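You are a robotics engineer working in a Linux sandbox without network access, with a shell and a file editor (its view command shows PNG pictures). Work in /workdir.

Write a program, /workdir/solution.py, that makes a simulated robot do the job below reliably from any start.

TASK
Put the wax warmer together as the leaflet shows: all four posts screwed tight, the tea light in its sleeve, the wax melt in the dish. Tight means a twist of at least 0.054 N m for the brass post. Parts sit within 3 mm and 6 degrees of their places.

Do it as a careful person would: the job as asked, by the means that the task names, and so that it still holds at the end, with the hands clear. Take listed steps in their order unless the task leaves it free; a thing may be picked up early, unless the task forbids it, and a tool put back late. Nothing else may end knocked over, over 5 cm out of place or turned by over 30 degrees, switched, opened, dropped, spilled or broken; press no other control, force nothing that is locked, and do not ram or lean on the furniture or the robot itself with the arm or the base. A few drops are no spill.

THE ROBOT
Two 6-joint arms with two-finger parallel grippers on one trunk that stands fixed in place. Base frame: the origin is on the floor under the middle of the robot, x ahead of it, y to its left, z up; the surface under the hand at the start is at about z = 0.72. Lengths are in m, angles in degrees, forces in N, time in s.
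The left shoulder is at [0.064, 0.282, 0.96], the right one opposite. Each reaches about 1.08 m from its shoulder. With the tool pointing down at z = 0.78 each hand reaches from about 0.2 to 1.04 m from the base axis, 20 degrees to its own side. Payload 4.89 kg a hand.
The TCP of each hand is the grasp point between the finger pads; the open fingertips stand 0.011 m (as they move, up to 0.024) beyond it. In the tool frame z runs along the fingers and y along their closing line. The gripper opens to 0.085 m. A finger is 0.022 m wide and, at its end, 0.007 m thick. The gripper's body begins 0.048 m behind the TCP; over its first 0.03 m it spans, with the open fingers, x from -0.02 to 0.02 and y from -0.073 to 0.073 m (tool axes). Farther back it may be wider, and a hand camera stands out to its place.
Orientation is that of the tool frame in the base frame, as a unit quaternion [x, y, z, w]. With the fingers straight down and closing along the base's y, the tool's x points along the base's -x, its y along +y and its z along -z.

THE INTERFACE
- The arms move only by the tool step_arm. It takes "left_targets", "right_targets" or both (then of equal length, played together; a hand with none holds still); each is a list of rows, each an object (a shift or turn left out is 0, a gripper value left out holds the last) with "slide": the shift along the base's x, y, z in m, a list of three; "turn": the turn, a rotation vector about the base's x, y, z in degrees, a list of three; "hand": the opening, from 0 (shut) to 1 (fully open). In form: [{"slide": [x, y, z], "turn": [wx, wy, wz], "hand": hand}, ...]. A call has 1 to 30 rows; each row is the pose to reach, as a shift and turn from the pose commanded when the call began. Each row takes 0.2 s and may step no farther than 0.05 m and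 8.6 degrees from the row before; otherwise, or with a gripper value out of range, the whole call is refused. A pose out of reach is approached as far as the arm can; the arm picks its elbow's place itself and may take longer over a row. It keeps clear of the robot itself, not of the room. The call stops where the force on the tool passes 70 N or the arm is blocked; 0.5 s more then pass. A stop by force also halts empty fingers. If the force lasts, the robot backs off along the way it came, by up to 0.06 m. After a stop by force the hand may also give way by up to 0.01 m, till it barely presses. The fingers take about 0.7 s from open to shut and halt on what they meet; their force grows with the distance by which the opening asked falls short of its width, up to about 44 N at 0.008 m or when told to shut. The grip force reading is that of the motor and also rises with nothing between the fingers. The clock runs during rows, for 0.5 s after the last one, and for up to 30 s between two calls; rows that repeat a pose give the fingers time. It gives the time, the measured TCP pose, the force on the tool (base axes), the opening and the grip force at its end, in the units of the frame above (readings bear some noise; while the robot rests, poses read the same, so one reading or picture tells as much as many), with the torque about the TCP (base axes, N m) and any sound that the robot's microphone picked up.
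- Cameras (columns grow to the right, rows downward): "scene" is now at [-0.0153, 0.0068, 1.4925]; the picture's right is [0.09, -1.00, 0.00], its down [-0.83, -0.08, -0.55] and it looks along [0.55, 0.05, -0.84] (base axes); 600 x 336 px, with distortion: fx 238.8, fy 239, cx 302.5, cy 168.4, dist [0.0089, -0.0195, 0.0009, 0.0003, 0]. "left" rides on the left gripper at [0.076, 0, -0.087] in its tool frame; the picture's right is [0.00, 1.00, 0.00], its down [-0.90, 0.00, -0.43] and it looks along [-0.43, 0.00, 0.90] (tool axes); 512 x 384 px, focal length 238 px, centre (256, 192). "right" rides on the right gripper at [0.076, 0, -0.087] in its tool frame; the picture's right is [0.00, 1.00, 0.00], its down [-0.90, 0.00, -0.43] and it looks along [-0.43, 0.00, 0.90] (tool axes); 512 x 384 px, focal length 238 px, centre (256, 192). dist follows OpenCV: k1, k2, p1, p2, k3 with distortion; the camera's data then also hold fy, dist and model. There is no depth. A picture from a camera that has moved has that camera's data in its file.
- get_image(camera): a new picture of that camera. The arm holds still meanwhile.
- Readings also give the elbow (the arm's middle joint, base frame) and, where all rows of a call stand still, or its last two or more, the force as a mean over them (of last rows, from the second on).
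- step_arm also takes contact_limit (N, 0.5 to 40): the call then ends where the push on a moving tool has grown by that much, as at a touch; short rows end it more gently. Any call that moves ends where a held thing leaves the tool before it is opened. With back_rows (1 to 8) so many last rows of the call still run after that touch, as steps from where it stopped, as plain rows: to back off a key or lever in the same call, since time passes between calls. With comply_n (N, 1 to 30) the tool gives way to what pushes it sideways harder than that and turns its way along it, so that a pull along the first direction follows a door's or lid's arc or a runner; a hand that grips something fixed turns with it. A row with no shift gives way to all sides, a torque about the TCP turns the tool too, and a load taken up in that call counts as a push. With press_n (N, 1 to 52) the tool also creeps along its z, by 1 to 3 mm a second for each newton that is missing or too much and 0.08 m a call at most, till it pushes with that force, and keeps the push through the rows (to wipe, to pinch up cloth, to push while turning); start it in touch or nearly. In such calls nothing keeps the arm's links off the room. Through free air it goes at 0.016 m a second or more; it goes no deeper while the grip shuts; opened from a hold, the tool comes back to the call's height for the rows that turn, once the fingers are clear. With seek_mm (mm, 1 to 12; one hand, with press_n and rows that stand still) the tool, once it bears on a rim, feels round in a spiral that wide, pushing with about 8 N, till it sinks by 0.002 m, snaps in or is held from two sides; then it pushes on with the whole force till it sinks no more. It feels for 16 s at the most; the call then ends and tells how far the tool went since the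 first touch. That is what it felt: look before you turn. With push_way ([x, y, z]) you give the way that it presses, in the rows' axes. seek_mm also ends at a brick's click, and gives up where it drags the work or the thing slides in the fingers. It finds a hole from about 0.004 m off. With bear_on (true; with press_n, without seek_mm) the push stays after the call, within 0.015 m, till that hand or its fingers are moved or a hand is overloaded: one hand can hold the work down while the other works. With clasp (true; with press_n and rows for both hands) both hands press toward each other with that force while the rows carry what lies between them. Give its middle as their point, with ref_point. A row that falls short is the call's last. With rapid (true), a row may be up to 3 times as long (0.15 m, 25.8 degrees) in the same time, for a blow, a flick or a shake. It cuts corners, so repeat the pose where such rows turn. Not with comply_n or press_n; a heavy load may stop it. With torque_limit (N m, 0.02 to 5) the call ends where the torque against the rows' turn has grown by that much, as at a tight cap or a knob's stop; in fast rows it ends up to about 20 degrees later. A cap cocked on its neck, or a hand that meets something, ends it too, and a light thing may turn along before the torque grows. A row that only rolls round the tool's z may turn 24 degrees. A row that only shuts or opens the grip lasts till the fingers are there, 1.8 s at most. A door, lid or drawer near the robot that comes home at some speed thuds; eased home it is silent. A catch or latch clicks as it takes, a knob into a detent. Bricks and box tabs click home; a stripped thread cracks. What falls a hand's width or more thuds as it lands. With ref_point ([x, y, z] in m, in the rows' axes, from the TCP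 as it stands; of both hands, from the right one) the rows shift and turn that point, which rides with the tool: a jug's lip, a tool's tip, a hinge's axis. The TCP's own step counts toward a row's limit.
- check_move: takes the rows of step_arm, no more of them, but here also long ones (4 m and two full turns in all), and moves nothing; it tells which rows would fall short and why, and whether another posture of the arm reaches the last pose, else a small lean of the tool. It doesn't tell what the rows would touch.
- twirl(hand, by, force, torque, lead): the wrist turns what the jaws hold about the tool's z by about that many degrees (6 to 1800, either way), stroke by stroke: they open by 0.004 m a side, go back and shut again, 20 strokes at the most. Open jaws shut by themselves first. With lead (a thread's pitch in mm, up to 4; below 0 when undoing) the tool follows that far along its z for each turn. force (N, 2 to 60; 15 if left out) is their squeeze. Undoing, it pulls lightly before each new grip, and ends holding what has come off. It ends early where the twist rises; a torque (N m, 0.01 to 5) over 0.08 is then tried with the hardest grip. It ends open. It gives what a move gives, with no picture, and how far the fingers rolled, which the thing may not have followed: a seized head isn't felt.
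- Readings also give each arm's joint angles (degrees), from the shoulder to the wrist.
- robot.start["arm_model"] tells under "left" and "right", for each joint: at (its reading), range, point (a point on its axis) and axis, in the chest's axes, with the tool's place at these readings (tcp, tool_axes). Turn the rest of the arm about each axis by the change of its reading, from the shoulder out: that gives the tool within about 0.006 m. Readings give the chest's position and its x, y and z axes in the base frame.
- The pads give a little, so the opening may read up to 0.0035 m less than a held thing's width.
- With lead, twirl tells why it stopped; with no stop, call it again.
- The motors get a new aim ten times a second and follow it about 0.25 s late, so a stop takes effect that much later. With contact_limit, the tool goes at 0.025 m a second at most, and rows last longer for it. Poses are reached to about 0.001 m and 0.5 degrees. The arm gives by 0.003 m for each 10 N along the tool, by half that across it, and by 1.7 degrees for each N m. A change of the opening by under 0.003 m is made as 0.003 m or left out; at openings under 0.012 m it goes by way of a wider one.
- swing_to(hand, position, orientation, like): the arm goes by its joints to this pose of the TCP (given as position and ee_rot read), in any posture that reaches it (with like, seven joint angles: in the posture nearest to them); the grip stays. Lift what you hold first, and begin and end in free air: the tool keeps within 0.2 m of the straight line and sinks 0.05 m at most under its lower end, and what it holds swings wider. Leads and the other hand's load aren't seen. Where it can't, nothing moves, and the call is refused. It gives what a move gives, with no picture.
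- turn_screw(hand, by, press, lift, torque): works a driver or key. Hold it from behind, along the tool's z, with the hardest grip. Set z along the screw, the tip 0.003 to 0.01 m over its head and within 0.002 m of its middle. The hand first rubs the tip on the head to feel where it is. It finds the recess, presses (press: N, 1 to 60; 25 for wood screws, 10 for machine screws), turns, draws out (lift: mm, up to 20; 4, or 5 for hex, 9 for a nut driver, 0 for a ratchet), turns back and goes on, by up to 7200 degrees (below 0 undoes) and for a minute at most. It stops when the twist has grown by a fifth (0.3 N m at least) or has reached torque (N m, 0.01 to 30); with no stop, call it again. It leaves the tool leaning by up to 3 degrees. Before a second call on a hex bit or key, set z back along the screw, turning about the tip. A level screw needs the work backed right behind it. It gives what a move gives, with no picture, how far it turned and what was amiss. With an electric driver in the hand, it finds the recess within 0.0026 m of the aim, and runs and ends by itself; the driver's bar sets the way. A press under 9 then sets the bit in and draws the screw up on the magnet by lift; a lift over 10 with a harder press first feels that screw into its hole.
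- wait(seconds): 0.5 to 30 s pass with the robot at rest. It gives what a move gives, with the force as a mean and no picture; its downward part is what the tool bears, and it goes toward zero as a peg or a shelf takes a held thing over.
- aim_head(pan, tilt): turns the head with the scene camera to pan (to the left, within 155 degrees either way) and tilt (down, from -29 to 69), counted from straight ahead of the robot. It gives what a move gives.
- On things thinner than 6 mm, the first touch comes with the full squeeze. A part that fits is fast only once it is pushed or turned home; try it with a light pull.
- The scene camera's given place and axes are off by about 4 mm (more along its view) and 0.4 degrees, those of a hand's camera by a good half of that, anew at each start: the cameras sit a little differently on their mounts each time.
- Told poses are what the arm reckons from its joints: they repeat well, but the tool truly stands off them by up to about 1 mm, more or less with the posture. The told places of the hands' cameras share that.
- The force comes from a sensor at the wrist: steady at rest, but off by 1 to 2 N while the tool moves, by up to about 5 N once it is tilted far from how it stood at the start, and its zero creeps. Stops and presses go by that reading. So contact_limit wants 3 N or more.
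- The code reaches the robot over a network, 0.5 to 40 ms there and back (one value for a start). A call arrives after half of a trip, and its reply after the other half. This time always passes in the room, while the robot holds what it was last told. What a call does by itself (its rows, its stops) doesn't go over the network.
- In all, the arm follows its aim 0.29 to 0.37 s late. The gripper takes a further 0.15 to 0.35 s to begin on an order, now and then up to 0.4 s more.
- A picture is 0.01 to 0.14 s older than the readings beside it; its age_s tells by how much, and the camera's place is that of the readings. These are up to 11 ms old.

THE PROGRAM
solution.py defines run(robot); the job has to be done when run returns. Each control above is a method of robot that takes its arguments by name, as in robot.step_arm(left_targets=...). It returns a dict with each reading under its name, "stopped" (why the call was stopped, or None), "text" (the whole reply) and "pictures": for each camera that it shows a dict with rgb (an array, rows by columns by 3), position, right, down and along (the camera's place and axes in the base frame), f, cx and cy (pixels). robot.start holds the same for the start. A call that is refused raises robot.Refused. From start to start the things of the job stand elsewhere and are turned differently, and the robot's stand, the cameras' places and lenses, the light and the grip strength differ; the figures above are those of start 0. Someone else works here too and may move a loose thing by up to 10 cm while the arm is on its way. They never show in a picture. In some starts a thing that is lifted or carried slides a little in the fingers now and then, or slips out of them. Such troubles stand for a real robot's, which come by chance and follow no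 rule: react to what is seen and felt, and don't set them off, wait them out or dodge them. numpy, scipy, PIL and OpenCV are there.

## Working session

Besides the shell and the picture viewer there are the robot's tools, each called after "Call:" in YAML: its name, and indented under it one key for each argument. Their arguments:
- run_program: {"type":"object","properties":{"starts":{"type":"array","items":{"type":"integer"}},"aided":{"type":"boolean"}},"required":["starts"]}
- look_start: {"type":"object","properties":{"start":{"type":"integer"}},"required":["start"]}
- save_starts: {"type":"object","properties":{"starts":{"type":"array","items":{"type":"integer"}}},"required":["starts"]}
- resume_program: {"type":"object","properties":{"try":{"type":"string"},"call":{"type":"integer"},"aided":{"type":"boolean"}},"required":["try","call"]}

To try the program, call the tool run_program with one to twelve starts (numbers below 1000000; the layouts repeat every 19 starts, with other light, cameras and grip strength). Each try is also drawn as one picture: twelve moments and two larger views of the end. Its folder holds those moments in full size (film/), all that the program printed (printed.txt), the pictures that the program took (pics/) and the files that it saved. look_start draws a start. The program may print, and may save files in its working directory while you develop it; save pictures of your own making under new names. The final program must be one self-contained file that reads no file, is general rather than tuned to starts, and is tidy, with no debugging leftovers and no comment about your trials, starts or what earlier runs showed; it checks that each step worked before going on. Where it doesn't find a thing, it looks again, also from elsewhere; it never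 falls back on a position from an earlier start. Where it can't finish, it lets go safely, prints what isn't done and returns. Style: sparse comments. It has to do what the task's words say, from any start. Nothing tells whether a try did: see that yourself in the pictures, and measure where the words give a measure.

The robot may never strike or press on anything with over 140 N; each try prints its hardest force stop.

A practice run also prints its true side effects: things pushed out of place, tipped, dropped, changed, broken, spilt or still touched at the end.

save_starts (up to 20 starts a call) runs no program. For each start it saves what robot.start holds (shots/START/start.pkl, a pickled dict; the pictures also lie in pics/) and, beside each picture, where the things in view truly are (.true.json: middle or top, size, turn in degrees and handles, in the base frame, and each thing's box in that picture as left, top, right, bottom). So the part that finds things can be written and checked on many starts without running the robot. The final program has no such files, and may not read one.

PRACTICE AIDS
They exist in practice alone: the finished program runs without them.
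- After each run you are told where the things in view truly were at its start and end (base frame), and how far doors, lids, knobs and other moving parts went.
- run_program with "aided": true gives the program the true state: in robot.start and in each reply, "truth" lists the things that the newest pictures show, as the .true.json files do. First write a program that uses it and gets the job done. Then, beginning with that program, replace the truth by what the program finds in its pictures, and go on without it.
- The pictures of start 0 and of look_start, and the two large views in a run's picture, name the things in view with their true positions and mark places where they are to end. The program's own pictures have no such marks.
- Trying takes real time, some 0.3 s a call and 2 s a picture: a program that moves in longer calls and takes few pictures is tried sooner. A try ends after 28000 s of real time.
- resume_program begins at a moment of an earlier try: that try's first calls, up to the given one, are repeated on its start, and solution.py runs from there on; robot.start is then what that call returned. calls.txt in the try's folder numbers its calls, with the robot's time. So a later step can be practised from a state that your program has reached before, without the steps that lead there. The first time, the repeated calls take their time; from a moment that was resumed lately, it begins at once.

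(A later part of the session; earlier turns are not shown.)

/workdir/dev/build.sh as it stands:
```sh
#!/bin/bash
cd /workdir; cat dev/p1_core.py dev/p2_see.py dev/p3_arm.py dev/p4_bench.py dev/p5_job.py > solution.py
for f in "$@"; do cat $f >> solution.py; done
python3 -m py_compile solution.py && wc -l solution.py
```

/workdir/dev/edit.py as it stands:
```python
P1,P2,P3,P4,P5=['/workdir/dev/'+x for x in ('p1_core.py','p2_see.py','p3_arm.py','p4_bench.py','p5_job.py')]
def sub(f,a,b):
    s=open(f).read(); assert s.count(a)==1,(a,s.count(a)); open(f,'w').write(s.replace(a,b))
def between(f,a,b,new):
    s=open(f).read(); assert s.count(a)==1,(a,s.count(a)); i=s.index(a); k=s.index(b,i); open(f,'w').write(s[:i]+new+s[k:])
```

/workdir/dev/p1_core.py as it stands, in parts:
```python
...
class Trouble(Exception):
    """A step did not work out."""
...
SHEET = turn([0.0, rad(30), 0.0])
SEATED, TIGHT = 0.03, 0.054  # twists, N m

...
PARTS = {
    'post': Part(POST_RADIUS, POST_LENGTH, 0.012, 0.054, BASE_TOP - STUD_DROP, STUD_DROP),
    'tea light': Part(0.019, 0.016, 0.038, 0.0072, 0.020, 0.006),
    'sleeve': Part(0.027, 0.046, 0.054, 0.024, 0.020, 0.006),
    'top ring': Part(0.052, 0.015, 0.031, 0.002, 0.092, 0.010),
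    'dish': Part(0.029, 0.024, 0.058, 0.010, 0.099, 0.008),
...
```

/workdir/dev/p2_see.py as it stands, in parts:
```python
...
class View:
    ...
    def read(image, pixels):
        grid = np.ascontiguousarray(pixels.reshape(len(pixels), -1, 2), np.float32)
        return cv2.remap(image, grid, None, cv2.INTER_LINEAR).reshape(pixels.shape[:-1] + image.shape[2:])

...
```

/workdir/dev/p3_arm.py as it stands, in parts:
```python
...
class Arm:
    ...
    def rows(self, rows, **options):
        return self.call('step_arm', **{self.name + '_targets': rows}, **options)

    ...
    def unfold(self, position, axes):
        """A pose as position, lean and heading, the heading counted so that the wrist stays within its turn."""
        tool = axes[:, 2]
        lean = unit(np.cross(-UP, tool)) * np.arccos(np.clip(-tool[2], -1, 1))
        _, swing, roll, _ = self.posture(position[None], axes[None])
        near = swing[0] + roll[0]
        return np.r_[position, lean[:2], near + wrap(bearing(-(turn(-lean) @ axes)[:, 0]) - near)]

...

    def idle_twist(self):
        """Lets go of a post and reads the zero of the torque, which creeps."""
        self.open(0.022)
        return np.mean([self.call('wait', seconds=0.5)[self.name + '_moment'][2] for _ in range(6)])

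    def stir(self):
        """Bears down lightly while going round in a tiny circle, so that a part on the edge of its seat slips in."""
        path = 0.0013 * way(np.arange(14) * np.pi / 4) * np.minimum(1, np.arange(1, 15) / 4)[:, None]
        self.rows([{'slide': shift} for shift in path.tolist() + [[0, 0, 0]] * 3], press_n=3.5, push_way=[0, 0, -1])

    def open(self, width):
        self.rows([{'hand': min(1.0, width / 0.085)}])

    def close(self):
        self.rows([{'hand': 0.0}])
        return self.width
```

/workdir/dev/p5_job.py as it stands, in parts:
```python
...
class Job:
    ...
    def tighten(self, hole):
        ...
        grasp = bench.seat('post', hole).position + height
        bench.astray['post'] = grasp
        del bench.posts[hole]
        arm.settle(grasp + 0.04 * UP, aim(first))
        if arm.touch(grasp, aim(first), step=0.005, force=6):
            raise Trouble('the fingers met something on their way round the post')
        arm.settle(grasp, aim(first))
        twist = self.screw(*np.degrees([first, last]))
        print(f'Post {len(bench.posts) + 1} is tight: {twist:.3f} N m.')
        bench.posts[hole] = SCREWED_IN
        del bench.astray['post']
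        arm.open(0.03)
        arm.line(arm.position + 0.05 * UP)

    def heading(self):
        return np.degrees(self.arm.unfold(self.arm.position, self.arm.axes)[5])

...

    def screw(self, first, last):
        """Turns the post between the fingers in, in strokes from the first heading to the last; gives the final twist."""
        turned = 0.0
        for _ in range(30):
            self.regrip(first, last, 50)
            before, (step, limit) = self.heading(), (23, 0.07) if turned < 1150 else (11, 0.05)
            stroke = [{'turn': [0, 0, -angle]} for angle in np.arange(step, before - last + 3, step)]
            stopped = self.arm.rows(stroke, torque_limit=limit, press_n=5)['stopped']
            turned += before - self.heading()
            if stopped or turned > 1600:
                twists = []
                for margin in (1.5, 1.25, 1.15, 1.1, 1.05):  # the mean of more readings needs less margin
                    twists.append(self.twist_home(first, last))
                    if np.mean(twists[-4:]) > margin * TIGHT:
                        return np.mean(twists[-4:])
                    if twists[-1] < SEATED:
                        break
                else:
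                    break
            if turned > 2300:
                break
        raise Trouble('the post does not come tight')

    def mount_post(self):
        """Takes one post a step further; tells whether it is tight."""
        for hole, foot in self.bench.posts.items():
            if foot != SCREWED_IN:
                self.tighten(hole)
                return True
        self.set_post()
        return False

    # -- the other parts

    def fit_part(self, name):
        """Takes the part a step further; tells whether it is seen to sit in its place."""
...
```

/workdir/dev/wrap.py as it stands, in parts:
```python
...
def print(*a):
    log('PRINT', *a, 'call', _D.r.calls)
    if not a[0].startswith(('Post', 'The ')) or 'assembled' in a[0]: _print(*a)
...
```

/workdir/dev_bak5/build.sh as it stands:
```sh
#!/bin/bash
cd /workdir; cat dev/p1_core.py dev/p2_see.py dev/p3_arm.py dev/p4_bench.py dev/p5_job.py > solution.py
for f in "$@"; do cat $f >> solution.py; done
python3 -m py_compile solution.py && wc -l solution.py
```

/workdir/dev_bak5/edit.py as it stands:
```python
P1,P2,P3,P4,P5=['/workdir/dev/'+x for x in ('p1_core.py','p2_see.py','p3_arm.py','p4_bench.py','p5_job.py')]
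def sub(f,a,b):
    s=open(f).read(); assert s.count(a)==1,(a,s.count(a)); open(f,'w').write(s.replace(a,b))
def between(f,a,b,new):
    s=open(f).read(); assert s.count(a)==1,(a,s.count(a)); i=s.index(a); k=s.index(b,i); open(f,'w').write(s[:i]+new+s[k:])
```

```bash
cd /workdir; cat > /tmp/e.py <<'EOF'
exec(open('/workdir/dev/edit.py').read())
between(P5, "    def heading(self):", "    def mount_post(self):", '''    def screw(self, first, last):
        """Turns the post between the fingers in, in strokes from the first heading to the last; gives the twist it bore."""
        arm, turned = self.arm, 0.0

        def heading():
            return np.degrees(arm.unfold(arm.position, arm.axes)[5])

        def regrip():
            arm.open(0.022)
            if heading() - last < 50:
                back = first - heading()
                arm.rows([{'turn': [0, 0, angle]} for angle in [*np.linspace(0, back, int(back / 23) + 2)[1:], back]])
            if abs(arm.close() - PARTS['post'].grip) > 0.004:
                raise Trouble('the fingers did not close on the post')

        def stalls(step, most, twist):
            """A stroke from a fresh grip, pressing the base onto the bench; tells whether the twist rose that far."""
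            nonlocal turned
            regrip()
            before = heading()
            stroke = [{'turn': [0, 0, -angle]} for angle in np.arange(step, min(most, before - last + 3), step)]
            stopped = arm.rows(stroke, torque_limit=twist, press_n=5)['stopped']
            turned += before - heading()
            return 'torque' in (stopped or '')

        for _ in range(15):
            if stalls(23, 360, 0.07) if turned < 1150 else stalls(11, 330, TIGHT):
                for twist in (1.7 * TIGHT, 1.45 * TIGHT, 1.2 * TIGHT):
                    if stalls(5, 41, twist) and stalls(5, 41, twist):
                        return twist
            if turned > 2300:
                break
        raise Trouble('the post does not come tight')

''')
sub(P5, "print(f'Post {len(bench.posts) + 1} is tight: {twist:.3f} N m.')", "print(f'Post {len(bench.posts) + 1} is tight: it bore {twist:.3f} N m.')")
sub(P1, "SEATED, TIGHT = 0.03, 0.054  # twists, N m", "TIGHT = 0.054  # N m")
between(P3, "    def idle_twist(self):", "    def stir(self):", "")
EOF
python3 /tmp/e.py; dev/build.sh dev/wrap.py; for s in 118 119; do grep -B7 "did not close" runs/042_start$s/log.txt | cut -c1-160; grep -A4 "did not close" runs/042_start$s/log.txt | cut -c1-160|tail -3; done; grep -B9 -A2 "met something on" runs/042_start112/log.txt | cut -c1-160
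```

```text
1602 solution.py
 834.5 best room 0.044 tool [  0.  -0. -10.] heading 5 
 834.5 plan_grasp wax melt at [ 0.   0.  33.9] pitch 0 w 0.054 room 0.044 
 837.9 pic 47 pick_sight_again call 500
 837.9 sight wax melt s0.66 [ 599.8 -231.1  719.6] tilt 0.0 err [ 0.8 -0.1 -0.4] true tilt 0 
 837.9 sight_again wax melt s0.66 [ 599.8 -231.1  719.6] tilt 0.0 err [ 0.8 -0.1 -0.4] true tilt 0 
 845.7 touch (False, array([ 0.1, -0.6,  0.4]), [-1.0, -0.2, 0.9], 0.0545) 
 851.0 close (0.0, 25.9) 
 851.0 PRINT Trouble: the fingers did not close on the wax melt. call 509
 858.9    truth moved wax melt [0.599, -0.231, 0.73] [0.632, -0.308, 0.73] -15.0 -16.0 tilt 0
 858.9 survey  
 863.5 pic 49 inspect_close_views call 516
 584.1 best room 0.018 tool [  0.  -0. -10.] heading 50 
 584.1 plan_grasp tea light at [ 0.   0.  29.5] pitch 0 w 0.060 room 0.018 
 588.5 pic 19 pick_sight_again call 336
 588.5 sight tea light s0.72 [471.3 299.5 718.6] tilt 0.0 err [-0.7  0.5 -1.4] true tilt 0 
 588.5 sight_again tea light s0.72 [471.3 299.5 718.6] tilt 0.0 err [-0.7  0.5 -1.4] true tilt 0 
 592.7 touch (False, array([ 0.3,  0. , -0. ]), [-0.6, 0.5, 0.0], 0.0605) 
 594.5 close (0.0, 30.6) 
 594.5 PRINT Trouble: the fingers did not close on the tea light. call 339
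 602.8    truth moved tea light [0.472, 0.299, 0.728] [0.407, 0.277, 0.728] -153.0 -140.0 tilt 0
 602.8 survey wax melt 0.73 [ 1.  -0.1 -1.2] ; dish 0.54 [ 0.3  0.4 -1.2] ; top ring 0.93 [ 1.1 -0.1 -0.8] ; sleeve 0.54 [-0.5 -0.4 -1.3]  
 608.3 pic 21 inspect_close_views call 346
 182.1 make_out 3 views post s0.49 [542.3 297.2 725.2] tilt 90.0 err [ 0.2  0.1 -0.8] true tilt 90 
 182.1 best room 0.026 tool [ 5.  4. -8.] heading 41 
 182.1 plan_grasp post at [14.9 14.9 72.3] pitch -50 w 0.028 room 0.026 
 182.1 make_room False 
 182.1 best room 0.026 tool [ 5.  4. -8.] heading 41 
 182.1 plan_grasp post at [14.9 14.9 72.3] pitch -50 w 0.028 room 0.026 
 189.9 pic 19 pick_sight_again call 81
 189.9 sight_again post s0.49 [542.3 297.2 725.2] tilt 90.0 err [ 0.2  0.1 -0.8] true tilt 90 
 196.6 touch (True, array([0.4, 0.6, 3.5]), [3.1, -1.3, 1.2], 0.0283) 
 196.6 PRINT Trouble: the fingers met something on their way round the post. call 85
 205.6 pic 20 set_post_locate call 90
 205.6 survey wax melt 0.78 [-0.6 -0.5 -0.4] ; dish 0.60 [ 0.1 -0.3 -0.4] ; top ring 0.89 [-0.1  0.6  0. ] ; sleeve 0.36 [ 0.4  1.2 -0.4] ; tea light 0.64 [-0.6
```

Call:
run_program:
  starts: [120,121,122,123,124,125,126,127,128,129,130,131]
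  aided: true

```text
start 120: the program ran to its end; ended at 862 s after 449 calls; force stops 0; side effects: none; picture: runs/044_start120/film.png
truly, at the start (base frame, m): warmer base middle [0.588, 0.067, 0.733], turned -41.0 degrees; tea light middle [0.511, 0.344, 0.728], turned 36.0 degrees; amber glass sleeve middle [0.502, 0.203, 0.743], turned -41.0 degrees; top ring middle [0.555, -0.139, 0.727], turned -84.0 degrees; melt dish middle [0.432, -0.009, 0.732], turned 163.0 degrees; wax melt middle [0.428, -0.111, 0.73], turned -50.0 degrees; brass post middle [0.64, 0.337, 0.769], turned -90.0 degrees; brass post middle [0.64, 0.289, 0.769], turned -90.0 degrees; brass post middle [0.64, 0.241, 0.769], turned -90.0 degrees; brass post middle [0.64, 0.193, 0.769], turned -90.0 degrees; wax warmer leaflet middle [0.797, 0.08, 0.848], turned -89.0 degrees; wax melt box middle [0.425, -0.335, 0.736], turned -88.0 degrees; address label middle [0.618, -0.415, 0.795], turned -90.0 degrees; knobbed pot lid middle [0.53, 0.65, 1.286], turned -15.0 degrees
truly, at the end (base frame, m): warmer base middle [0.589, 0.07, 0.733], turned -43.0 degrees; tea light middle [0.588, 0.07, 0.748], turned 33.0 degrees; amber glass sleeve middle [0.589, 0.069, 0.763], turned -25.0 degrees; top ring middle [0.589, 0.07, 0.82], turned -43.0 degrees; melt dish middle [0.59, 0.069, 0.831], turned 179.0 degrees; wax melt middle [0.589, 0.069, 0.843], turned -23.0 degrees; brass post middle [0.549, 0.068, 0.778], turned -123.0 degrees; brass post middle [0.588, 0.11, 0.778], turned -147.0 degrees; brass post middle [0.59, 0.03, 0.778], turned -106.0 degrees; brass post middle [0.629, 0.071, 0.778], turned -113.0 degrees; wax warmer leaflet middle [0.797, 0.08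, 0.848], turned -89.0 degrees
The wax warmer is assembled.

start 121: the program ran to its end; ended at 842 s after 443 calls; force stops 0; side effects: none; picture: runs/044_start121/film.png
truly, at the start (base frame, m): warmer base middle [0.563, 0.121, 0.733], turned -28.0 degrees; tea light middle [0.609, 0.265, 0.728], turned 42.0 degrees; amber glass sleeve middle [0.689, 0.177, 0.743], turned 117.0 degrees; top ring middle [0.703, -0.058, 0.727], turned -77.0 degrees; melt dish middle [0.585, -0.163, 0.732], turned -48.0 degrees; wax melt middle [0.682, -0.157, 0.73], turned 77.0 degrees; brass post middle [0.79, 0.287, 0.769], turned -90.0 degrees; brass post middle [0.79, 0.239, 0.769], turned -90.0 degrees; brass post middle [0.79, 0.191, 0.769], turned -90.0 degrees; brass post middle [0.79, 0.143, 0.769], turned -90.0 degrees; wax warmer leaflet middle [0.936, -0.066, 0.848], turned -93.0 degrees; wax melt box middle [0.575, -0.385, 0.736], turned -88.0 degrees; address label middle [0.768, -0.465, 0.795], turned -90.0 degrees; cedar candle tin middle [0.66, -0.46, 0.741], turned -90.0 degrees
truly, at the end (base frame, m): warmer base middle [0.564, 0.122, 0.733], turned -27.0 degrees; tea light middle [0.564, 0.122, 0.748], turned 15.0 degrees; amber glass sleeve middle [0.564, 0.122, 0.763], turned 105.0 degrees; top ring middle [0.565, 0.122, 0.82], turned -27.0 degrees; melt dish middle [0.565, 0.123, 0.831], turned -85.0 degrees; wax melt middle [0.565, 0.123, 0.843], turned 40.0 degrees; brass post middle [0.526, 0.11, 0.778], turned -105.0 degrees; brass post middle [0.552, 0.16, 0.778], turned -134.0 degrees; brass post middle [0.576, 0.084, 0.778], turned -98.0 degrees; brass post middle [0.602, 0.134, 0.778], turned -98.0 degrees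; wax warmer leaflet middle [0.936, -0.066, 0.848], turned -93.0 degrees
The wax warmer is assembled.

start 122: the program ran to its end; ended at 855 s after 441 calls; force stops 0; side effects: none; picture: runs/044_start122/film.png
truly, at the start (base frame, m): warmer base middle [0.519, -0.181, 0.733], turned 149.0 degrees; tea light middle [0.5, 0.337, 0.728], turned -146.0 degrees; amber glass sleeve middle [0.677, -0.04, 0.743], turned -55.0 degrees; top ring middle [0.672, -0.185, 0.727], turned -91.0 degrees; melt dish middle [0.557, 0.067, 0.732], turned 94.0 degrees; wax melt middle [0.598, -0.072, 0.73], turned 91.0 degrees; brass post middle [0.69, 0.337, 0.769], turned -90.0 degrees; brass post middle [0.69, 0.289, 0.769], turned -90.0 degrees; brass post middle [0.69, 0.241, 0.769], turned -90.0 degrees; brass post middle [0.69, 0.193, 0.769], turned -90.0 degrees; address label middle [0.668, -0.415, 0.795], turned -90.0 degrees; label feeder middle [0.706, -0.415, 0.757], turned -90.0 degrees; cedar candle tin middle [0.56, -0.41, 0.741], turned -90.0 degrees; wax melt box middle [0.475, -0.335, 0.736], turned -88.0 degrees; fig candle tin middle [0.56, -0.5, 0.741], turned -90.0 degrees; tea light box middle [0.46, -0.47, 0.738], turned -88.0 degrees
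truly, at the end (base frame, m): warmer base middle [0.52, -0.181, 0.733], turned 150.0 degrees; tea light middle [0.519, -0.181, 0.748], turned -141.0 degrees; amber glass sleeve middle [0.52, -0.181, 0.763], turned -15.0 degrees; top ring middle [0.52, -0.181, 0.82], turned -120.0 degrees; melt dish middle [0.52, -0.181, 0.831], turned 125.0 degrees; wax melt middle [0.521, -0.182, 0.843], turned 56.0 degrees; brass post middle [0.481, -0.192, 0.778], turned -119.0 degrees; brass post middle [0.509, -0.143, 0.778], turned -135.0 degrees; brass post middle [0.53, -0.22, 0.778], turned -100.0 degrees; brass post middle [0.558, -0.171, 0.778], turned -109.0 degrees; wax melt box middle [0.475, -0.335, 0.736], turned -88.0 degrees; cedar candle tin middle [0.56, -0.41, 0.741], turned -90.0 degrees; address label middle [0.668, -0.415, 0.795], turned -90.0 degrees; label feeder middle [0.706, -0.415, 0.757], turned -90.0 degrees; tea light box middle [0.46, -0.47, 0.738], turned -88.0 degrees; fig candle tin middle [0.56, -0.5, 0.741], turned -90.0 degrees
The wax warmer is assembled.

start 123: the program ran to its end; ended at 872 s after 464 calls; force stops 0; side effects: none; picture: runs/044_start123/film.png
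truly, at the start (base frame, m): warmer base middle [0.578, -0.019, 0.733], turned 13.0 degrees; tea light middle [0.399, 0.306, 0.728], turned 31.0 degrees; amber glass sleeve middle [0.561, 0.165, 0.743], turned 163.0 degrees; top ring middle [0.589, -0.184, 0.727], turned 8.0 degrees; melt dish middle [0.392, -0.117, 0.732], turned 81.0 degrees; wax melt middle [0.451, -0.009, 0.73], turned -17.0 degrees; brass post middle [0.64, 0.287, 0.769], turned -90.0 degrees; brass post middle [0.64, 0.239, 0.769], turned -90.0 degrees; brass post middle [0.64, 0.191, 0.769], turned -90.0 degrees; brass post middle [0.64, 0.143, 0.769], turned -90.0 degrees; address label middle [0.618, -0.465, 0.795], turned -90.0 degrees; wax warmer leaflet middle [0.784, -0.003, 0.848], turned -86.0 degrees; wax melt box middle [0.425, -0.385, 0.736], turned -88.0 degrees; label feeder middle [0.656, -0.465, 0.757], turned -90.0 degrees; cedar candle tin middle [0.51, -0.46, 0.741], turned -90.0 degrees
truly, at the end (base frame, m): warmer base middle [0.578, -0.018, 0.733], turned 12.0 degrees; tea light middle [0.577, -0.018, 0.748], turned -8.0 degrees; amber glass sleeve middle [0.578, -0.018, 0.763], turned 165.0 degrees; top ring middle [0.578, -0.018, 0.82], turned 12.0 degrees; melt dish middle [0.578, -0.018, 0.831], turned 68.0 degrees; wax melt middle [0.578, -0.017, 0.843], turned -40.0 degrees; brass post middle [0.545, 0.004, 0.778], turned -144.0 degrees; brass post middle [0.6, 0.015, 0.778], turned 175.0 degrees; brass post middle [0.556, -0.052, 0.778], turned -136.0 degrees; brass post middle [0.612, -0.04, 0.778], turned -108.0 degrees; wax warmer leaflet middle [0.784, -0.003, 0.848], turned -86.0 degrees
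The wax warmer is assembled.

start 124: the program ran to its end; ended at 953 s after 489 calls; force stops 0; side effects: none; picture: runs/044_start124/film.png
truly, at the start (base frame, m): warmer base middle [0.555, -0.08, 0.733], turned 156.0 degrees; tea light middle [0.515, 0.132, 0.728], turned 171.0 degrees; amber glass sleeve middle [0.508, 0.245, 0.743], turned 70.0 degrees; top ring middle [0.713, -0.084, 0.727], turned -3.0 degrees; melt dish middle [0.652, 0.06, 0.732], turned -76.0 degrees; wax melt middle [0.662, -0.253, 0.73], turned 26.0 degrees; brass post middle [0.74, 0.287, 0.769], turned -90.0 degrees; brass post middle [0.74, 0.239, 0.769], turned -90.0 degrees; brass post middle [0.74, 0.191, 0.769], turned -90.0 degrees; brass post middle [0.74, 0.143, 0.769], turned -90.0 degrees; address label middle [0.718, -0.465, 0.795], turned -90.0 degrees; wax warmer leaflet middle [0.896, 0.015, 0.848], turned -90.0 degrees; wax melt box middle [0.525, -0.385, 0.736], turned -88.0 degrees; cedar candle tin middle [0.61, -0.46, 0.741], turned -90.0 degrees; label feeder middle [0.756, -0.465, 0.757], turned -90.0 degrees; knobbed pot lid middle [0.63, 0.6, 1.286], turned -15.0 degrees
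truly, at the end (base frame, m): warmer base middle [0.555, -0.077, 0.733], turned 156.0 degrees; tea light middle [0.555, -0.078, 0.748], turned -174.0 degrees; amber glass sleeve middle [0.554, -0.078, 0.763], turned 105.0 degrees; top ring middle [0.555, -0.077, 0.82], turned -24.0 degrees; melt dish middle [0.555, -0.077, 0.831], turned -78.0 degrees; wax melt middle [0.555, -0.076, 0.843], turned -4.0 degrees; brass post middle [0.517, -0.092, 0.778], turned -99.0 degrees; brass post middle [0.541, -0.04, 0.778], turned -129.0 degrees; brass post middle [0.569, -0.115, 0.778], turned -90.0 degrees; brass post middle [0.592, -0.063, 0.778], turned -104.0 degrees; wax warmer leaflet middle [0.896, 0.015, 0.848], turned -90.0 degrees; wax melt box middle [0.525, -0.385, 0.736], turned -88.0 degrees
Trouble: the fingers did not close on the dish.
The wax warmer is assembled.

start 125: the program ran to its end; ended at 1336 s after 699 calls; force stops 0; side effects: none; picture: runs/044_start125/film.png
truly, at the start (base frame, m): warmer base middle [0.546, 0.136, 0.733], turned -110.0 degrees; tea light middle [0.713, 0.393, 0.728], turned -89.0 degrees; amber glass sleeve middle [0.515, 0.344, 0.743], turned -94.0 degrees; top ring middle [0.568, -0.02, 0.727], turned -86.0 degrees; melt dish middle [0.428, -0.147, 0.732], turned -114.0 degrees; wax melt middle [0.412, -0.06, 0.73], turned 147.0 degrees; brass post middle [0.64, 0.387, 0.769], turned -90.0 degrees; brass post middle [0.64, 0.339, 0.769], turned -90.0 degrees; brass post middle [0.64, 0.291, 0.769], turned -90.0 degrees; brass post middle [0.64, 0.243, 0.769], turned -90.0 degrees; wax warmer leaflet middle [0.792, 0.144, 0.848], turned -88.0 degrees; knobbed pot lid middle [0.53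, 0.7, 1.286], turned -15.0 degrees; address label middle [0.618, -0.365, 0.795], turned -90.0 degrees; wax melt box middle [0.425, -0.285, 0.736], turned -88.0 degrees; lid middle [0.58, 0.753, 0.929], turned -90.0 degrees; cedar candle tin middle [0.51, -0.36, 0.741], turned -90.0 degrees
truly, at the end (base frame, m): warmer base middle [0.544, 0.136, 0.733], turned -110.0 degrees; tea light middle [0.543, 0.136, 0.748], turned -90.0 degrees; amber glass sleeve middle [0.544, 0.137, 0.763], turned -54.0 degrees; top ring middle [0.544, 0.136, 0.82], turned -111.0 degrees; melt dish middle [0.544, 0.136, 0.831], turned -108.0 degrees; wax melt middle [0.544, 0.136, 0.843], turned -175.0 degrees; brass post middle [0.507, 0.119, 0.778], turned -119.0 degrees; brass post middle [0.527, 0.173, 0.778], turned -137.0 degrees; brass post middle [0.56, 0.1, 0.778], turned -106.0 degrees; brass post middle [0.58, 0.153, 0.778], turned -101.0 degrees; wax warmer leaflet middle [0.793, 0.139, 0.848], turned -88.0 degrees
Trouble: the post does not go in.
Trouble: the post has left the fingers.
Trouble: stopped in row 5 (right hand): the held thing left the tool; the commanded pose is now the measured one.
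Trouble: stopped in row 12 (right hand): the held thing left the tool; the commanded pose is now the measured one.
The wax warmer is assembled.

start 126: the program ran to its end; ended at 849 s after 477 calls; force stops 0; side effects: none; picture: runs/044_start126/film.png
truly, at the start (base frame, m): warmer base middle [0.541, 0.186, 0.733], turned 104.0 degrees; tea light middle [0.605, -0.002, 0.728], turned 127.0 degrees; amber glass sleeve middle [0.433, 0.305, 0.743], turned 11.0 degrees; top ring middle [0.556, -0.169, 0.727], turned -117.0 degrees; melt dish middle [0.474, -0.006, 0.732], turned 32.0 degrees; wax melt middle [0.372, -0.095, 0.73], turned 7.0 degrees; brass post middle [0.64, 0.387, 0.769], turned -90.0 degrees; brass post middle [0.64, 0.339, 0.769], turned -90.0 degrees; brass post middle [0.64, 0.291, 0.769], turned -90.0 degrees; brass post middle [0.64, 0.243, 0.769], turned -90.0 degrees; wax warmer leaflet middle [0.787, 0.053, 0.848], turned -94.0 degrees; lid middle [0.58, 0.753, 0.929], turned -90.0 degrees; wax melt box middle [0.425, -0.285, 0.736], turned -88.0 degrees; address label middle [0.618, -0.365, 0.795], turned -90.0 degrees
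truly, at the end (base frame, m): warmer base middle [0.541, 0.186, 0.733], turned 105.0 degrees; tea light middle [0.541, 0.185, 0.748], turned 114.0 degrees; amber glass sleeve middle [0.54, 0.186, 0.763], turned -4.0 degrees; top ring middle [0.541, 0.185, 0.82], turned -75.0 degrees; melt dish middle [0.54, 0.185, 0.831], turned 18.0 degrees; wax melt middle [0.54, 0.186, 0.843], turned -2.0 degrees; brass post middle [0.561, 0.22, 0.778], turned -118.0 degrees; brass post middle [0.521, 0.151, 0.778], turned -99.0 degrees; brass post middle [0.506, 0.206, 0.778], turned -129.0 degrees; brass post middle [0.575, 0.166, 0.778], turned -99.0 degrees; wax warmer leaflet middle [0.787, 0.053, 0.848], turned -94.0 degrees
The wax warmer is assembled.

start 127: the program ran to its end; ended at 843 s after 449 calls; force stops 0; side effects: none; picture: runs/044_start127/film.png
truly, at the start (base frame, m): warmer base middle [0.542, 0.106, 0.733], turned 93.0 degrees; tea light middle [0.475, -0.044, 0.728], turned -161.0 degrees; amber glass sleeve middle [0.57, 0.271, 0.743], turned -172.0 degrees; top ring middle [0.647, -0.04, 0.727], turned -91.0 degrees; melt dish middle [0.449, -0.194, 0.732], turned 89.0 degrees; wax melt middle [0.576, -0.18, 0.73], turned -81.0 degrees; brass post middle [0.69, 0.337, 0.769], turned -90.0 degrees; brass post middle [0.69, 0.289, 0.769], turned -90.0 degrees; brass post middle [0.69, 0.241, 0.769], turned -90.0 degrees; brass post middle [0.69, 0.193, 0.769], turned -90.0 degrees; wax warmer leaflet middle [0.844, 0.044, 0.848], turned -88.0 degrees; lid middle [0.63, 0.703, 0.929], turned -90.0 degrees; knobbed pot lid middle [0.58, 0.65, 1.286], turned -15.0 degrees; pigment jar middle [0.63, 0.703, 0.884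], turned -90.0 degrees; wax melt box middle [0.475, -0.335, 0.736], turned -88.0 degrees
truly, at the end (base frame, m): warmer base middle [0.542, 0.107, 0.733], turned 91.0 degrees; tea light middle [0.542, 0.107, 0.748], turned 175.0 degrees; amber glass sleeve middle [0.542, 0.108, 0.763], turned 160.0 degrees; top ring middle [0.542, 0.107, 0.82], turned -88.0 degrees; melt dish middle [0.543, 0.107, 0.831], turned 81.0 degrees; wax melt middle [0.543, 0.108, 0.843], turned -90.0 degrees; brass post middle [0.57, 0.136, 0.778], turned 112.0 degrees; brass post middle [0.515, 0.078, 0.778], turned -102.0 degrees; brass post middle [0.513, 0.135, 0.778], turned -129.0 degrees; wax warmer leaflet middle [0.844, 0.044, 0.848], turned -88.0 degrees
The wax warmer is assembled.

start 128: the program ran to its end; ended at 905 s after 487 calls; force stops 0; side effects: none; picture: runs/044_start128/film.png
truly, at the start (base frame, m): warmer base middle [0.398, 0.077, 0.733], turned -70.0 degrees; tea light middle [0.676, 0.255, 0.728], turned -127.0 degrees; amber glass sleeve middle [0.48, 0.231, 0.743], turned 174.0 degrees; top ring middle [0.441, -0.257, 0.727], turned -162.0 degrees; melt dish middle [0.54, -0.141, 0.732], turned 170.0 degrees; wax melt middle [0.411, -0.148, 0.73], turned -49.0 degrees; brass post middle [0.59, 0.287, 0.769], turned -90.0 degrees; brass post middle [0.59, 0.239, 0.769], turned -90.0 degrees; brass post middle [0.59, 0.191, 0.769], turned -90.0 degrees; brass post middle [0.59, 0.143, 0.769], turned -90.0 degrees; wax warmer leaflet middle [0.731, -0.022, 0.848], turned -95.0 degrees; address label middle [0.568, -0.465, 0.795], turned -90.0 degrees
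truly, at the end (base frame, m): warmer base middle [0.399, 0.076, 0.733], turned -68.0 degrees; tea light middle [0.399, 0.076, 0.748], turned -174.0 degrees; amber glass sleeve middle [0.399, 0.076, 0.763], turned 166.0 degrees; top ring middle [0.399, 0.077, 0.82], turned -159.0 degrees; melt dish middle [0.399, 0.077, 0.831], turned 177.0 degrees; wax melt middle [0.399, 0.078, 0.843], turned -47.0 degrees; brass post middle [0.362, 0.092, 0.778], turned -141.0 degrees; brass post middle [0.415, 0.113, 0.778], turned -176.0 degrees; brass post middle [0.384, 0.039, 0.778], turned -129.0 degrees; brass post middle [0.436, 0.061, 0.778], turned -99.0 degrees; wax warmer leaflet middle [0.731, -0.022, 0.848], turned -95.0 degrees
The wax warmer is assembled.

start 129: the program ran to its end; ended at 870 s after 456 calls; force stops 0; side effects: none; picture: runs/044_start129/film.png
truly, at the start (base frame, m): warmer base middle [0.451, -0.006, 0.733], turned 104.0 degrees; tea light middle [0.666, 0.099, 0.728], turned 20.0 degrees; amber glass sleeve middle [0.565, 0.164, 0.743], turned -128.0 degrees; top ring middle [0.64, -0.095, 0.727], turned 117.0 degrees; melt dish middle [0.57, -0.222, 0.732], turned -128.0 degrees; wax melt middle [0.587, 0.049, 0.73], turned -28.0 degrees; brass post middle [0.69, 0.337, 0.769], turned -90.0 degrees; brass post middle [0.69, 0.289, 0.769], turned -90.0 degrees; brass post middle [0.69, 0.241, 0.769], turned -90.0 degrees; brass post middle [0.69, 0.193, 0.769], turned -90.0 degrees; address label middle [0.668, -0.415, 0.795], turned -90.0 degrees; wax melt box middle [0.475, -0.335, 0.736], turned -88.0 degrees; wax warmer leaflet middle [0.843, 0.097, 0.848], turned -90.0 degrees; cedar candle tin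 middle [0.56, -0.41, 0.741], turned -90.0 degrees; label feeder middle [0.706, -0.415, 0.757], turned -90.0 degrees; knobbed pot lid middle [0.58, 0.65, 1.286], turned -15.0 degrees
truly, at the end (base frame, m): warmer base middle [0.451, -0.004, 0.733], turned 103.0 degrees; tea light middle [0.45, -0.004, 0.748], turned 4.0 degrees; amber glass sleeve middle [0.45, -0.005, 0.763], turned -153.0 degrees; top ring middle [0.451, -0.005, 0.82], turned 103.0 degrees; melt dish middle [0.451, -0.004, 0.831], turned -120.0 degrees; wax melt middle [0.45, -0.005, 0.843], turned 15.0 degrees; brass post middle [0.417, 0.017, 0.778], turned -146.0 degrees; brass post middle [0.472, 0.029, 0.778], turned 179.0 degrees; brass post middle [0.43, -0.038, 0.778], turned -134.0 degrees; brass post middle [0.485, -0.026, 0.778], turned -109.0 degrees; wax melt box middle [0.475, -0.335, 0.736], turned -88.0 degrees; wax warmer leaflet middle [0.843, 0.097, 0.848], turned -90.0 degrees
The wax warmer is assembled.

start 130: the program ran to its end; ended at 922 s after 483 calls; force stops 0; side effects: none; picture: runs/044_start130/film.png
truly, at the start (base frame, m): warmer base middle [0.655, 0.055, 0.733], turned -160.0 degrees; tea light middle [0.528, 0.096, 0.728], turned -176.0 degrees; amber glass sleeve middle [0.583, 0.222, 0.743], turned -4.0 degrees; top ring middle [0.645, -0.28, 0.727], turned -47.0 degrees; melt dish middle [0.478, -0.096, 0.732], turned 26.0 degrees; wax melt middle [0.527, -0.3, 0.73], turned -86.0 degrees; brass post middle [0.69, 0.287, 0.769], turned -90.0 degrees; brass post middle [0.69, 0.239, 0.769], turned -90.0 degrees; brass post middle [0.69, 0.191, 0.769], turned -90.0 degrees; brass post middle [0.69, 0.143, 0.769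], turned -90.0 degrees; wax warmer leaflet middle [0.846, 0.015, 0.848], turned -90.0 degrees; wax melt box middle [0.475, -0.385, 0.736], turned -88.0 degrees; address label middle [0.668, -0.465, 0.795], turned -90.0 degrees; knobbed pot lid middle [0.58, 0.6, 1.286], turned -15.0 degrees
truly, at the end (base frame, m): warmer base middle [0.656, 0.053, 0.733], turned -156.0 degrees; tea light middle [0.655, 0.053, 0.748], turned -176.0 degrees; amber glass sleeve middle [0.655, 0.053, 0.763], turned -10.0 degrees; top ring middle [0.655, 0.052, 0.82], turned -66.0 degrees; melt dish middle [0.655, 0.052, 0.831], turned 30.0 degrees; wax melt middle [0.655, 0.052, 0.843], turned -101.0 degrees; brass post middle [0.618, 0.067, 0.778], turned -130.0 degrees; brass post middle [0.67, 0.09, 0.778], turned -173.0 degrees; brass post middle [0.641, 0.016, 0.778], turned -130.0 degrees; brass post middle [0.693, 0.039, 0.778], turned -86.0 degrees; wax warmer leaflet middle [0.846, 0.015, 0.848], turned -90.0 degrees
Trouble: stopped in row 10 (right hand): the held thing left the tool; the commanded pose is now the measured one.
The wax warmer is assembled.

start 131: the program ran to its end; ended at 814 s after 452 calls; force stops 0; side effects: none; picture: runs/044_start131/film.png
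truly, at the start (base frame, m): warmer base middle [0.515, 0.117, 0.733], turned 176.0 degrees; tea light middle [0.407, 0.29, 0.728], turned -151.0 degrees; amber glass sleeve middle [0.507, 0.328, 0.743], turned -162.0 degrees; top ring middle [0.542, -0.058, 0.727], turned -92.0 degrees; melt dish middle [0.427, -0.082, 0.732], turned 169.0 degrees; wax melt middle [0.355, -0.008, 0.73], turned -147.0 degrees; brass post middle [0.59, 0.387, 0.769], turned -90.0 degrees; brass post middle [0.59, 0.339, 0.769], turned -90.0 degrees; brass post middle [0.59, 0.291, 0.769], turned -90.0 degrees; brass post middle [0.59, 0.243, 0.769], turned -90.0 degrees; wax warmer leaflet middle [0.738, 0.104, 0.848], turned -91.0 degrees; address label middle [0.568, -0.365, 0.795], turned -90.0 degrees; label feeder middle [0.606, -0.365, 0.757], turned -90.0 degrees; wax melt box middle [0.375, -0.285, 0.736], turned -88.0 degrees; cedar candle tin middle [0.46, -0.36, 0.741], turned -90.0 degrees
truly, at the end (base frame, m): warmer base middle [0.515, 0.118, 0.733], turned 176.0 degrees; tea light middle [0.515, 0.119, 0.748], turned 176.0 degrees; amber glass sleeve middle [0.515, 0.119, 0.763], turned 174.0 degrees; top ring middle [0.514, 0.118, 0.82], turned -94.0 degrees; melt dish middle [0.514, 0.118, 0.831], turned 149.0 degrees; wax melt middle [0.514, 0.119, 0.843], turned 179.0 degrees; brass post middle [0.485, 0.092, 0.778], turned -98.0 degrees; brass post middle [0.488, 0.149, 0.778], turned -119.0 degrees; brass post middle [0.541, 0.088, 0.778], turned -94.0 degrees; brass post middle [0.545, 0.145, 0.778], turned -104.0 degrees; wax warmer leaflet middle [0.738, 0.104, 0.848], turned -91.0 degrees
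The wax warmer is assembled.
```

```bash
cd /workdir; for d in runs/044*; do echo $(basename $d) $(grep -o "bore [0-9.]*" $d/log.txt | cut -c6-) grip $(grep -m1 " close " $d/log.txt | awk -F', ' '{print $2}') $(grep -c "   turn" $d/log.txt); done; grep "   turn" runs/044_start126/log.txt | sed -n 5,9p; grep -B32 "does not go in" runs/044_start125/log.txt | cut -c1-130 | grep -v "best\|pic "; grep -h SOUND runs/04[24]*/log.txt | cut -c8-90 | sort | uniq -c
```

```text
044_start120 0.092 0.092 0.092 0.092 grip 20.6) 28
044_start121 0.092 0.092 0.092 0.092 grip 23.6) 28
044_start122 0.078 0.092 0.092 0.092 grip 22.7) 29
044_start123 0.092 0.092 0.092 0.092 grip 23.7) 28
044_start124 0.092 0.092 0.092 0.092 grip 23.4) 28
044_start125 0.092 0.092 0.092 0.092 grip 28.9) 28
044_start126 0.092 0.092 0.092 0.092 grip 20.7) 28
044_start127 0.092 0.092 0.092 0.092 grip 19.4) 28
044_start128 0.092 0.092 0.092 0.092 grip 35.0) 28
044_start129 0.092 0.092 0.092 0.092 grip 24.7) 28
044_start130 0.065 0.092 0.092 0.092 grip 28.5) 30
044_start131 0.092 0.092 0.092 0.092 grip 40.8) 28
 148.4    turn 29 -319.0 True h 69 M -0.05 z 0.8022 [0.7, 0.6, 0.4]
 154.2    turn 8 -40 True h 30 M -0.09 z 0.8019 [0.4, 0.3, 0.1]
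 157.7    turn 8 -40 True h 29 M -0.08 z 0.8018 [0.2, -0.3, -0.6]
 220.5    turn 14 -322.0 False h -116 M 0.01 z 0.8149 [-0.4, -0.8, 3.9]
 230.5    turn 14 -322.0 False h -116 M 0.0 z 0.8117 [-1.1, -1.3, 3.8]
 398.0 PRINT Post 3 is tight: it bore 0.092 N m. call 196
 400.8 plan_grasp post at [-5.7 -5.7 75.8] pitch 30 w 0.028 room 0.027 
 403.7 sight_again post s0.00 [640.8 387.  724. ] tilt 0.0 err [0.8 0.  0.5] true tilt 0 
 413.6 touch (False, array([-0. ,  0.2, -0.1]), [-0.2, 0.1, 0.4], 0.0267) 
 415.3 close (0.0119, 29.2) 
 417.2 pick post 
 422.4 sight base s0.63 [546.6 137.8 720.3] tilt 0.0 err [ 0.6 -0.2  0.3] true tilt 0 yaw -0 
 431.1 touch (False, array([-0.5, -0.2,  0.4]), [-0.6, -0.3, 0.1], 0.0119) 
 436.3 touch (True, array([-0.4, -0.3, 22.3]), [-0.2, -0.3, 1.0], 0.0116) 
 440.4 stir [0.1 0.1 0. ] [-2.3, -0.9, 3.0]
 448.3 touch (True, array([-0.6,  0.2, 26.7]), [0.7, -0.2, 1.1], 0.0116) 
 452.4 stir [-0.1 -0.1  0. ] [-1.3, -0.5, 2.8]
 461.0 touch (True, array([ 0.2,  0.1, 26.7]), [0.6, 0.3, 0.6], 0.0116) 
 465.1 stir [-0.3 -0.3 -0.2] [-0.8, -0.7, 2.9]
 473.5 touch (True, array([ 0.1,  0.5, 26.5]), [0.7, 0.0, 1.3], 0.0116) 
 477.6 stir [-0.7 -0.2 -0.3] [-1.0, -0.6, 2.4]
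 486.0 touch (True, array([-0.5, -0.1, 26.3]), [0.0, -0.1, 0.8], 0.0116) 
 490.1 stir [-0.5  0.2 -0.1] [-0.9, -0.8, 3.1]
 498.6 touch (True, array([ 0.5,  0.3, 26.2]), [0.4, 0.1, 1.5], 0.0119) 
 502.7 stir [-0.6 -0.3 -0.2] [0.0, -0.6, 0.7]
 511.1 touch (True, array([ 0.1, -0.6, 26.1]), [-0.2, -1.1, 1.0], 0.0119) 
 515.2 stir [-0.8 -0.3 -0.3] [-0.7, -0.6, 2.4]
 522.4 touch (True, array([ 0.3,  0.3, 25.8]), [0.5, -0.2, 1.2], 0.0119) 
 526.5 stir [-0.9  0.  -0.2] [-0.6, -0.2, 2.8]
 535.1 touch (True, array([-0.3, -0.6, 25.7]), [0.4, -0.6, 0.9], 0.0119) 
 539.2 stir [-0.4  0.3 -0.2] [-1.2, -1.2, 3.3]
 547.9 touch (True, array([-0.7,  0.6, 25.6]), [0.7, 0.3, 1.0], 0.0119) 
 552.0 stir [-0.5 -0.4 -0.1] [0.2, -0.6, 0.7]
 554.6 PRINT Trouble: the post does not go in. call 286
      3 SOUND heard: thud
```

```bash
cd /workdir; ls; ls dev; wc -l dev/p*.py; grep -n "def screw" -A110 dev/p5_job.py
```

```text
__pycache__
dev
dev_bak1
dev_bak2
dev_bak3
dev_bak4
dev_bak5
pics
runs
shots
solution.py
start0
tab.py
a1.py
a2.py
base0.py
build.sh
d1.py
drop.py
e1.py
e2.py
e3.py
e4.py
e5.py
e6.py
e7.py
edit.py
ev.py
geo.py
ins.py
last.sh
lib.py
m1.py
mo.py
mont.py
old_p1.py
old_p2.py
old_p3.py
p1_core.py
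p2_see.py
p3_arm.py
p4_bench.py
p5_job.py
park.py
pk.py
res.py
s1.py
slide.py
tw.py
v5.py
wrap.py
  158 dev/p1_core.py
  261 dev/p2_see.py
  227 dev/p3_arm.py
  222 dev/p4_bench.py
  649 dev/p5_job.py
    6 dev/park.py
   10 dev/pk.py
 1533 total
519:    def screw(self, first, last):
520-        """Turns the post between the fingers in, in strokes from the first heading to the last; gives the twist it bore."""
521-        arm, turned = self.arm, 0.0
522-
523-        def heading():
524-            return np.degrees(arm.unfold(arm.position, arm.axes)[5])
525-
526-        def regrip():
527-            arm.open(0.022)
528-            if heading() - last < 50:
529-                back = first - heading()
530-                arm.rows([{'turn': [0, 0, angle]} for angle in [*np.linspace(0, back, int(back / 23) + 2)[1:], back]])
531-            if abs(arm.close() - PARTS['post'].grip) > 0.004:
532-                raise Trouble('the fingers did not close on the post')
533-
534-        def stalls(step, most, twist):
535-            """A stroke from a fresh grip, pressing the base onto the bench; tells whether the twist rose that far."""
536-            nonlocal turned
537-            regrip()
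538-            before = heading()
539-            stroke = [{'turn': [0, 0, -angle]} for angle in np.arange(step, min(most, before - last + 3), step)]
540-            stopped = arm.rows(stroke, torque_limit=twist, press_n=5)['stopped']
541-            turned += before - heading()
542-            return 'torque' in (stopped or '')
543-
544-        for _ in range(15):
545-            if stalls(23, 360, 0.07) if turned < 1150 else stalls(11, 330, TIGHT):
546-                for twist in (1.7 * TIGHT, 1.45 * TIGHT, 1.2 * TIGHT):
547-                    if stalls(5, 41, twist) and stalls(5, 41, twist):
548-                        return twist
549-            if turned > 2300:
550-                break
551-        raise Trouble('the post does not come tight')
552-
553-    def mount_post(self):
554-        """Takes one post a step further; tells whether it is tight."""
555-        for hole, foot in self.bench.posts.items():
556-            if foot != SCREWED_IN:
557-                self.tighten(hole)
558-                return True
559-        self.set_post()
560-        return False
561-
562-    # -- the other parts
563-
564-    def fit_part(self, name):
565-        """Takes the part a step further; tells whether it is seen to sit in its place."""
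566-        bench, thing = self.bench, self.locate(name)
567-        off = thing.position - bench.seat(name).position
568-        if np.hypot(*off[:2]) < 0.0025 and abs(off[2]) < 0.003 and thing.axes[2, 2] > np.cos(rad(5)):
569-            print(f'The {name} is in its place, {1000 * np.linalg.norm(off):.1f} mm off.')
570-            bench.fitted.append(name)
571-            del bench.astray[name]
572-            return True
573-        if not self.make_room(name, thing):
574-            self.pick(name, thing)
575-            if self.held.axes[2, 2] > -0.99:
576-                self.set_down()
577-            else:
578-                self.place()
579-        return False
580-
581-    # -- troubles
582-
583-    def regroup(self):
584-        """Gets the hand empty and clear."""
585-        arm, clear = self.arm, self.bench.floor + 0.14
586-        arm.call('wait', seconds=1)
587-        if not self.held:
588-            arm.open(arm.width + 0.012)
589-        elif not self.has_hold():
590-            self.release(0.0)
591-        arm.line(np.r_[arm.position[:2], max(arm.position[2], clear)], step=0.015)
592-        if self.held:
593-            self.set_down()
594-
595-    def persist(self, step, *arguments):
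596-        """Repeats a step until it tells that it is done, getting clear after each trouble."""
597-        troubled = False
598-        for _ in range(TRIES):
599-            try:
600-                if troubled:
601-                    self.regroup()
602-                troubled = False
603-                if step(*arguments):
604-                    return
605-            except Trouble as trouble:
606-                print(f'Trouble: {trouble}.')
607-                troubled = True
608-        raise Trouble('too many tries')
609-
610-    def park_left(self):
611-        """Takes the idle arm round the shelf's front and out of the other's way."""
612-        middle, half = np.array(SHELF_FRONT)
613-        shelf = Obstacles(self.bench.floor, [(self.bench.rack.position + middle, np.eye(3), half)])
614-        with suppress(NoWay):
615-            self.left.follow(self.left.route(shelf, PARKED, aim(0), self.left.width, margin=0.04), contact_limit=8)
616-
617-    def assemble(self):
618-        self.left.line(np.r_[self.left.position[:2], 1.13], step=0.04)
619-        self.find_rack()
620-        self.park_left()
621-        self.persist(self.calibrate)
622-        for _ in HOLES:
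623-            self.persist(self.mount_post)
624-        for name in list(PARTS)[1:]:
625-            self.persist(self.fit_part, name)
626-
627-    def withdraw(self):
628-        arm = self.arm
629-        try:
```

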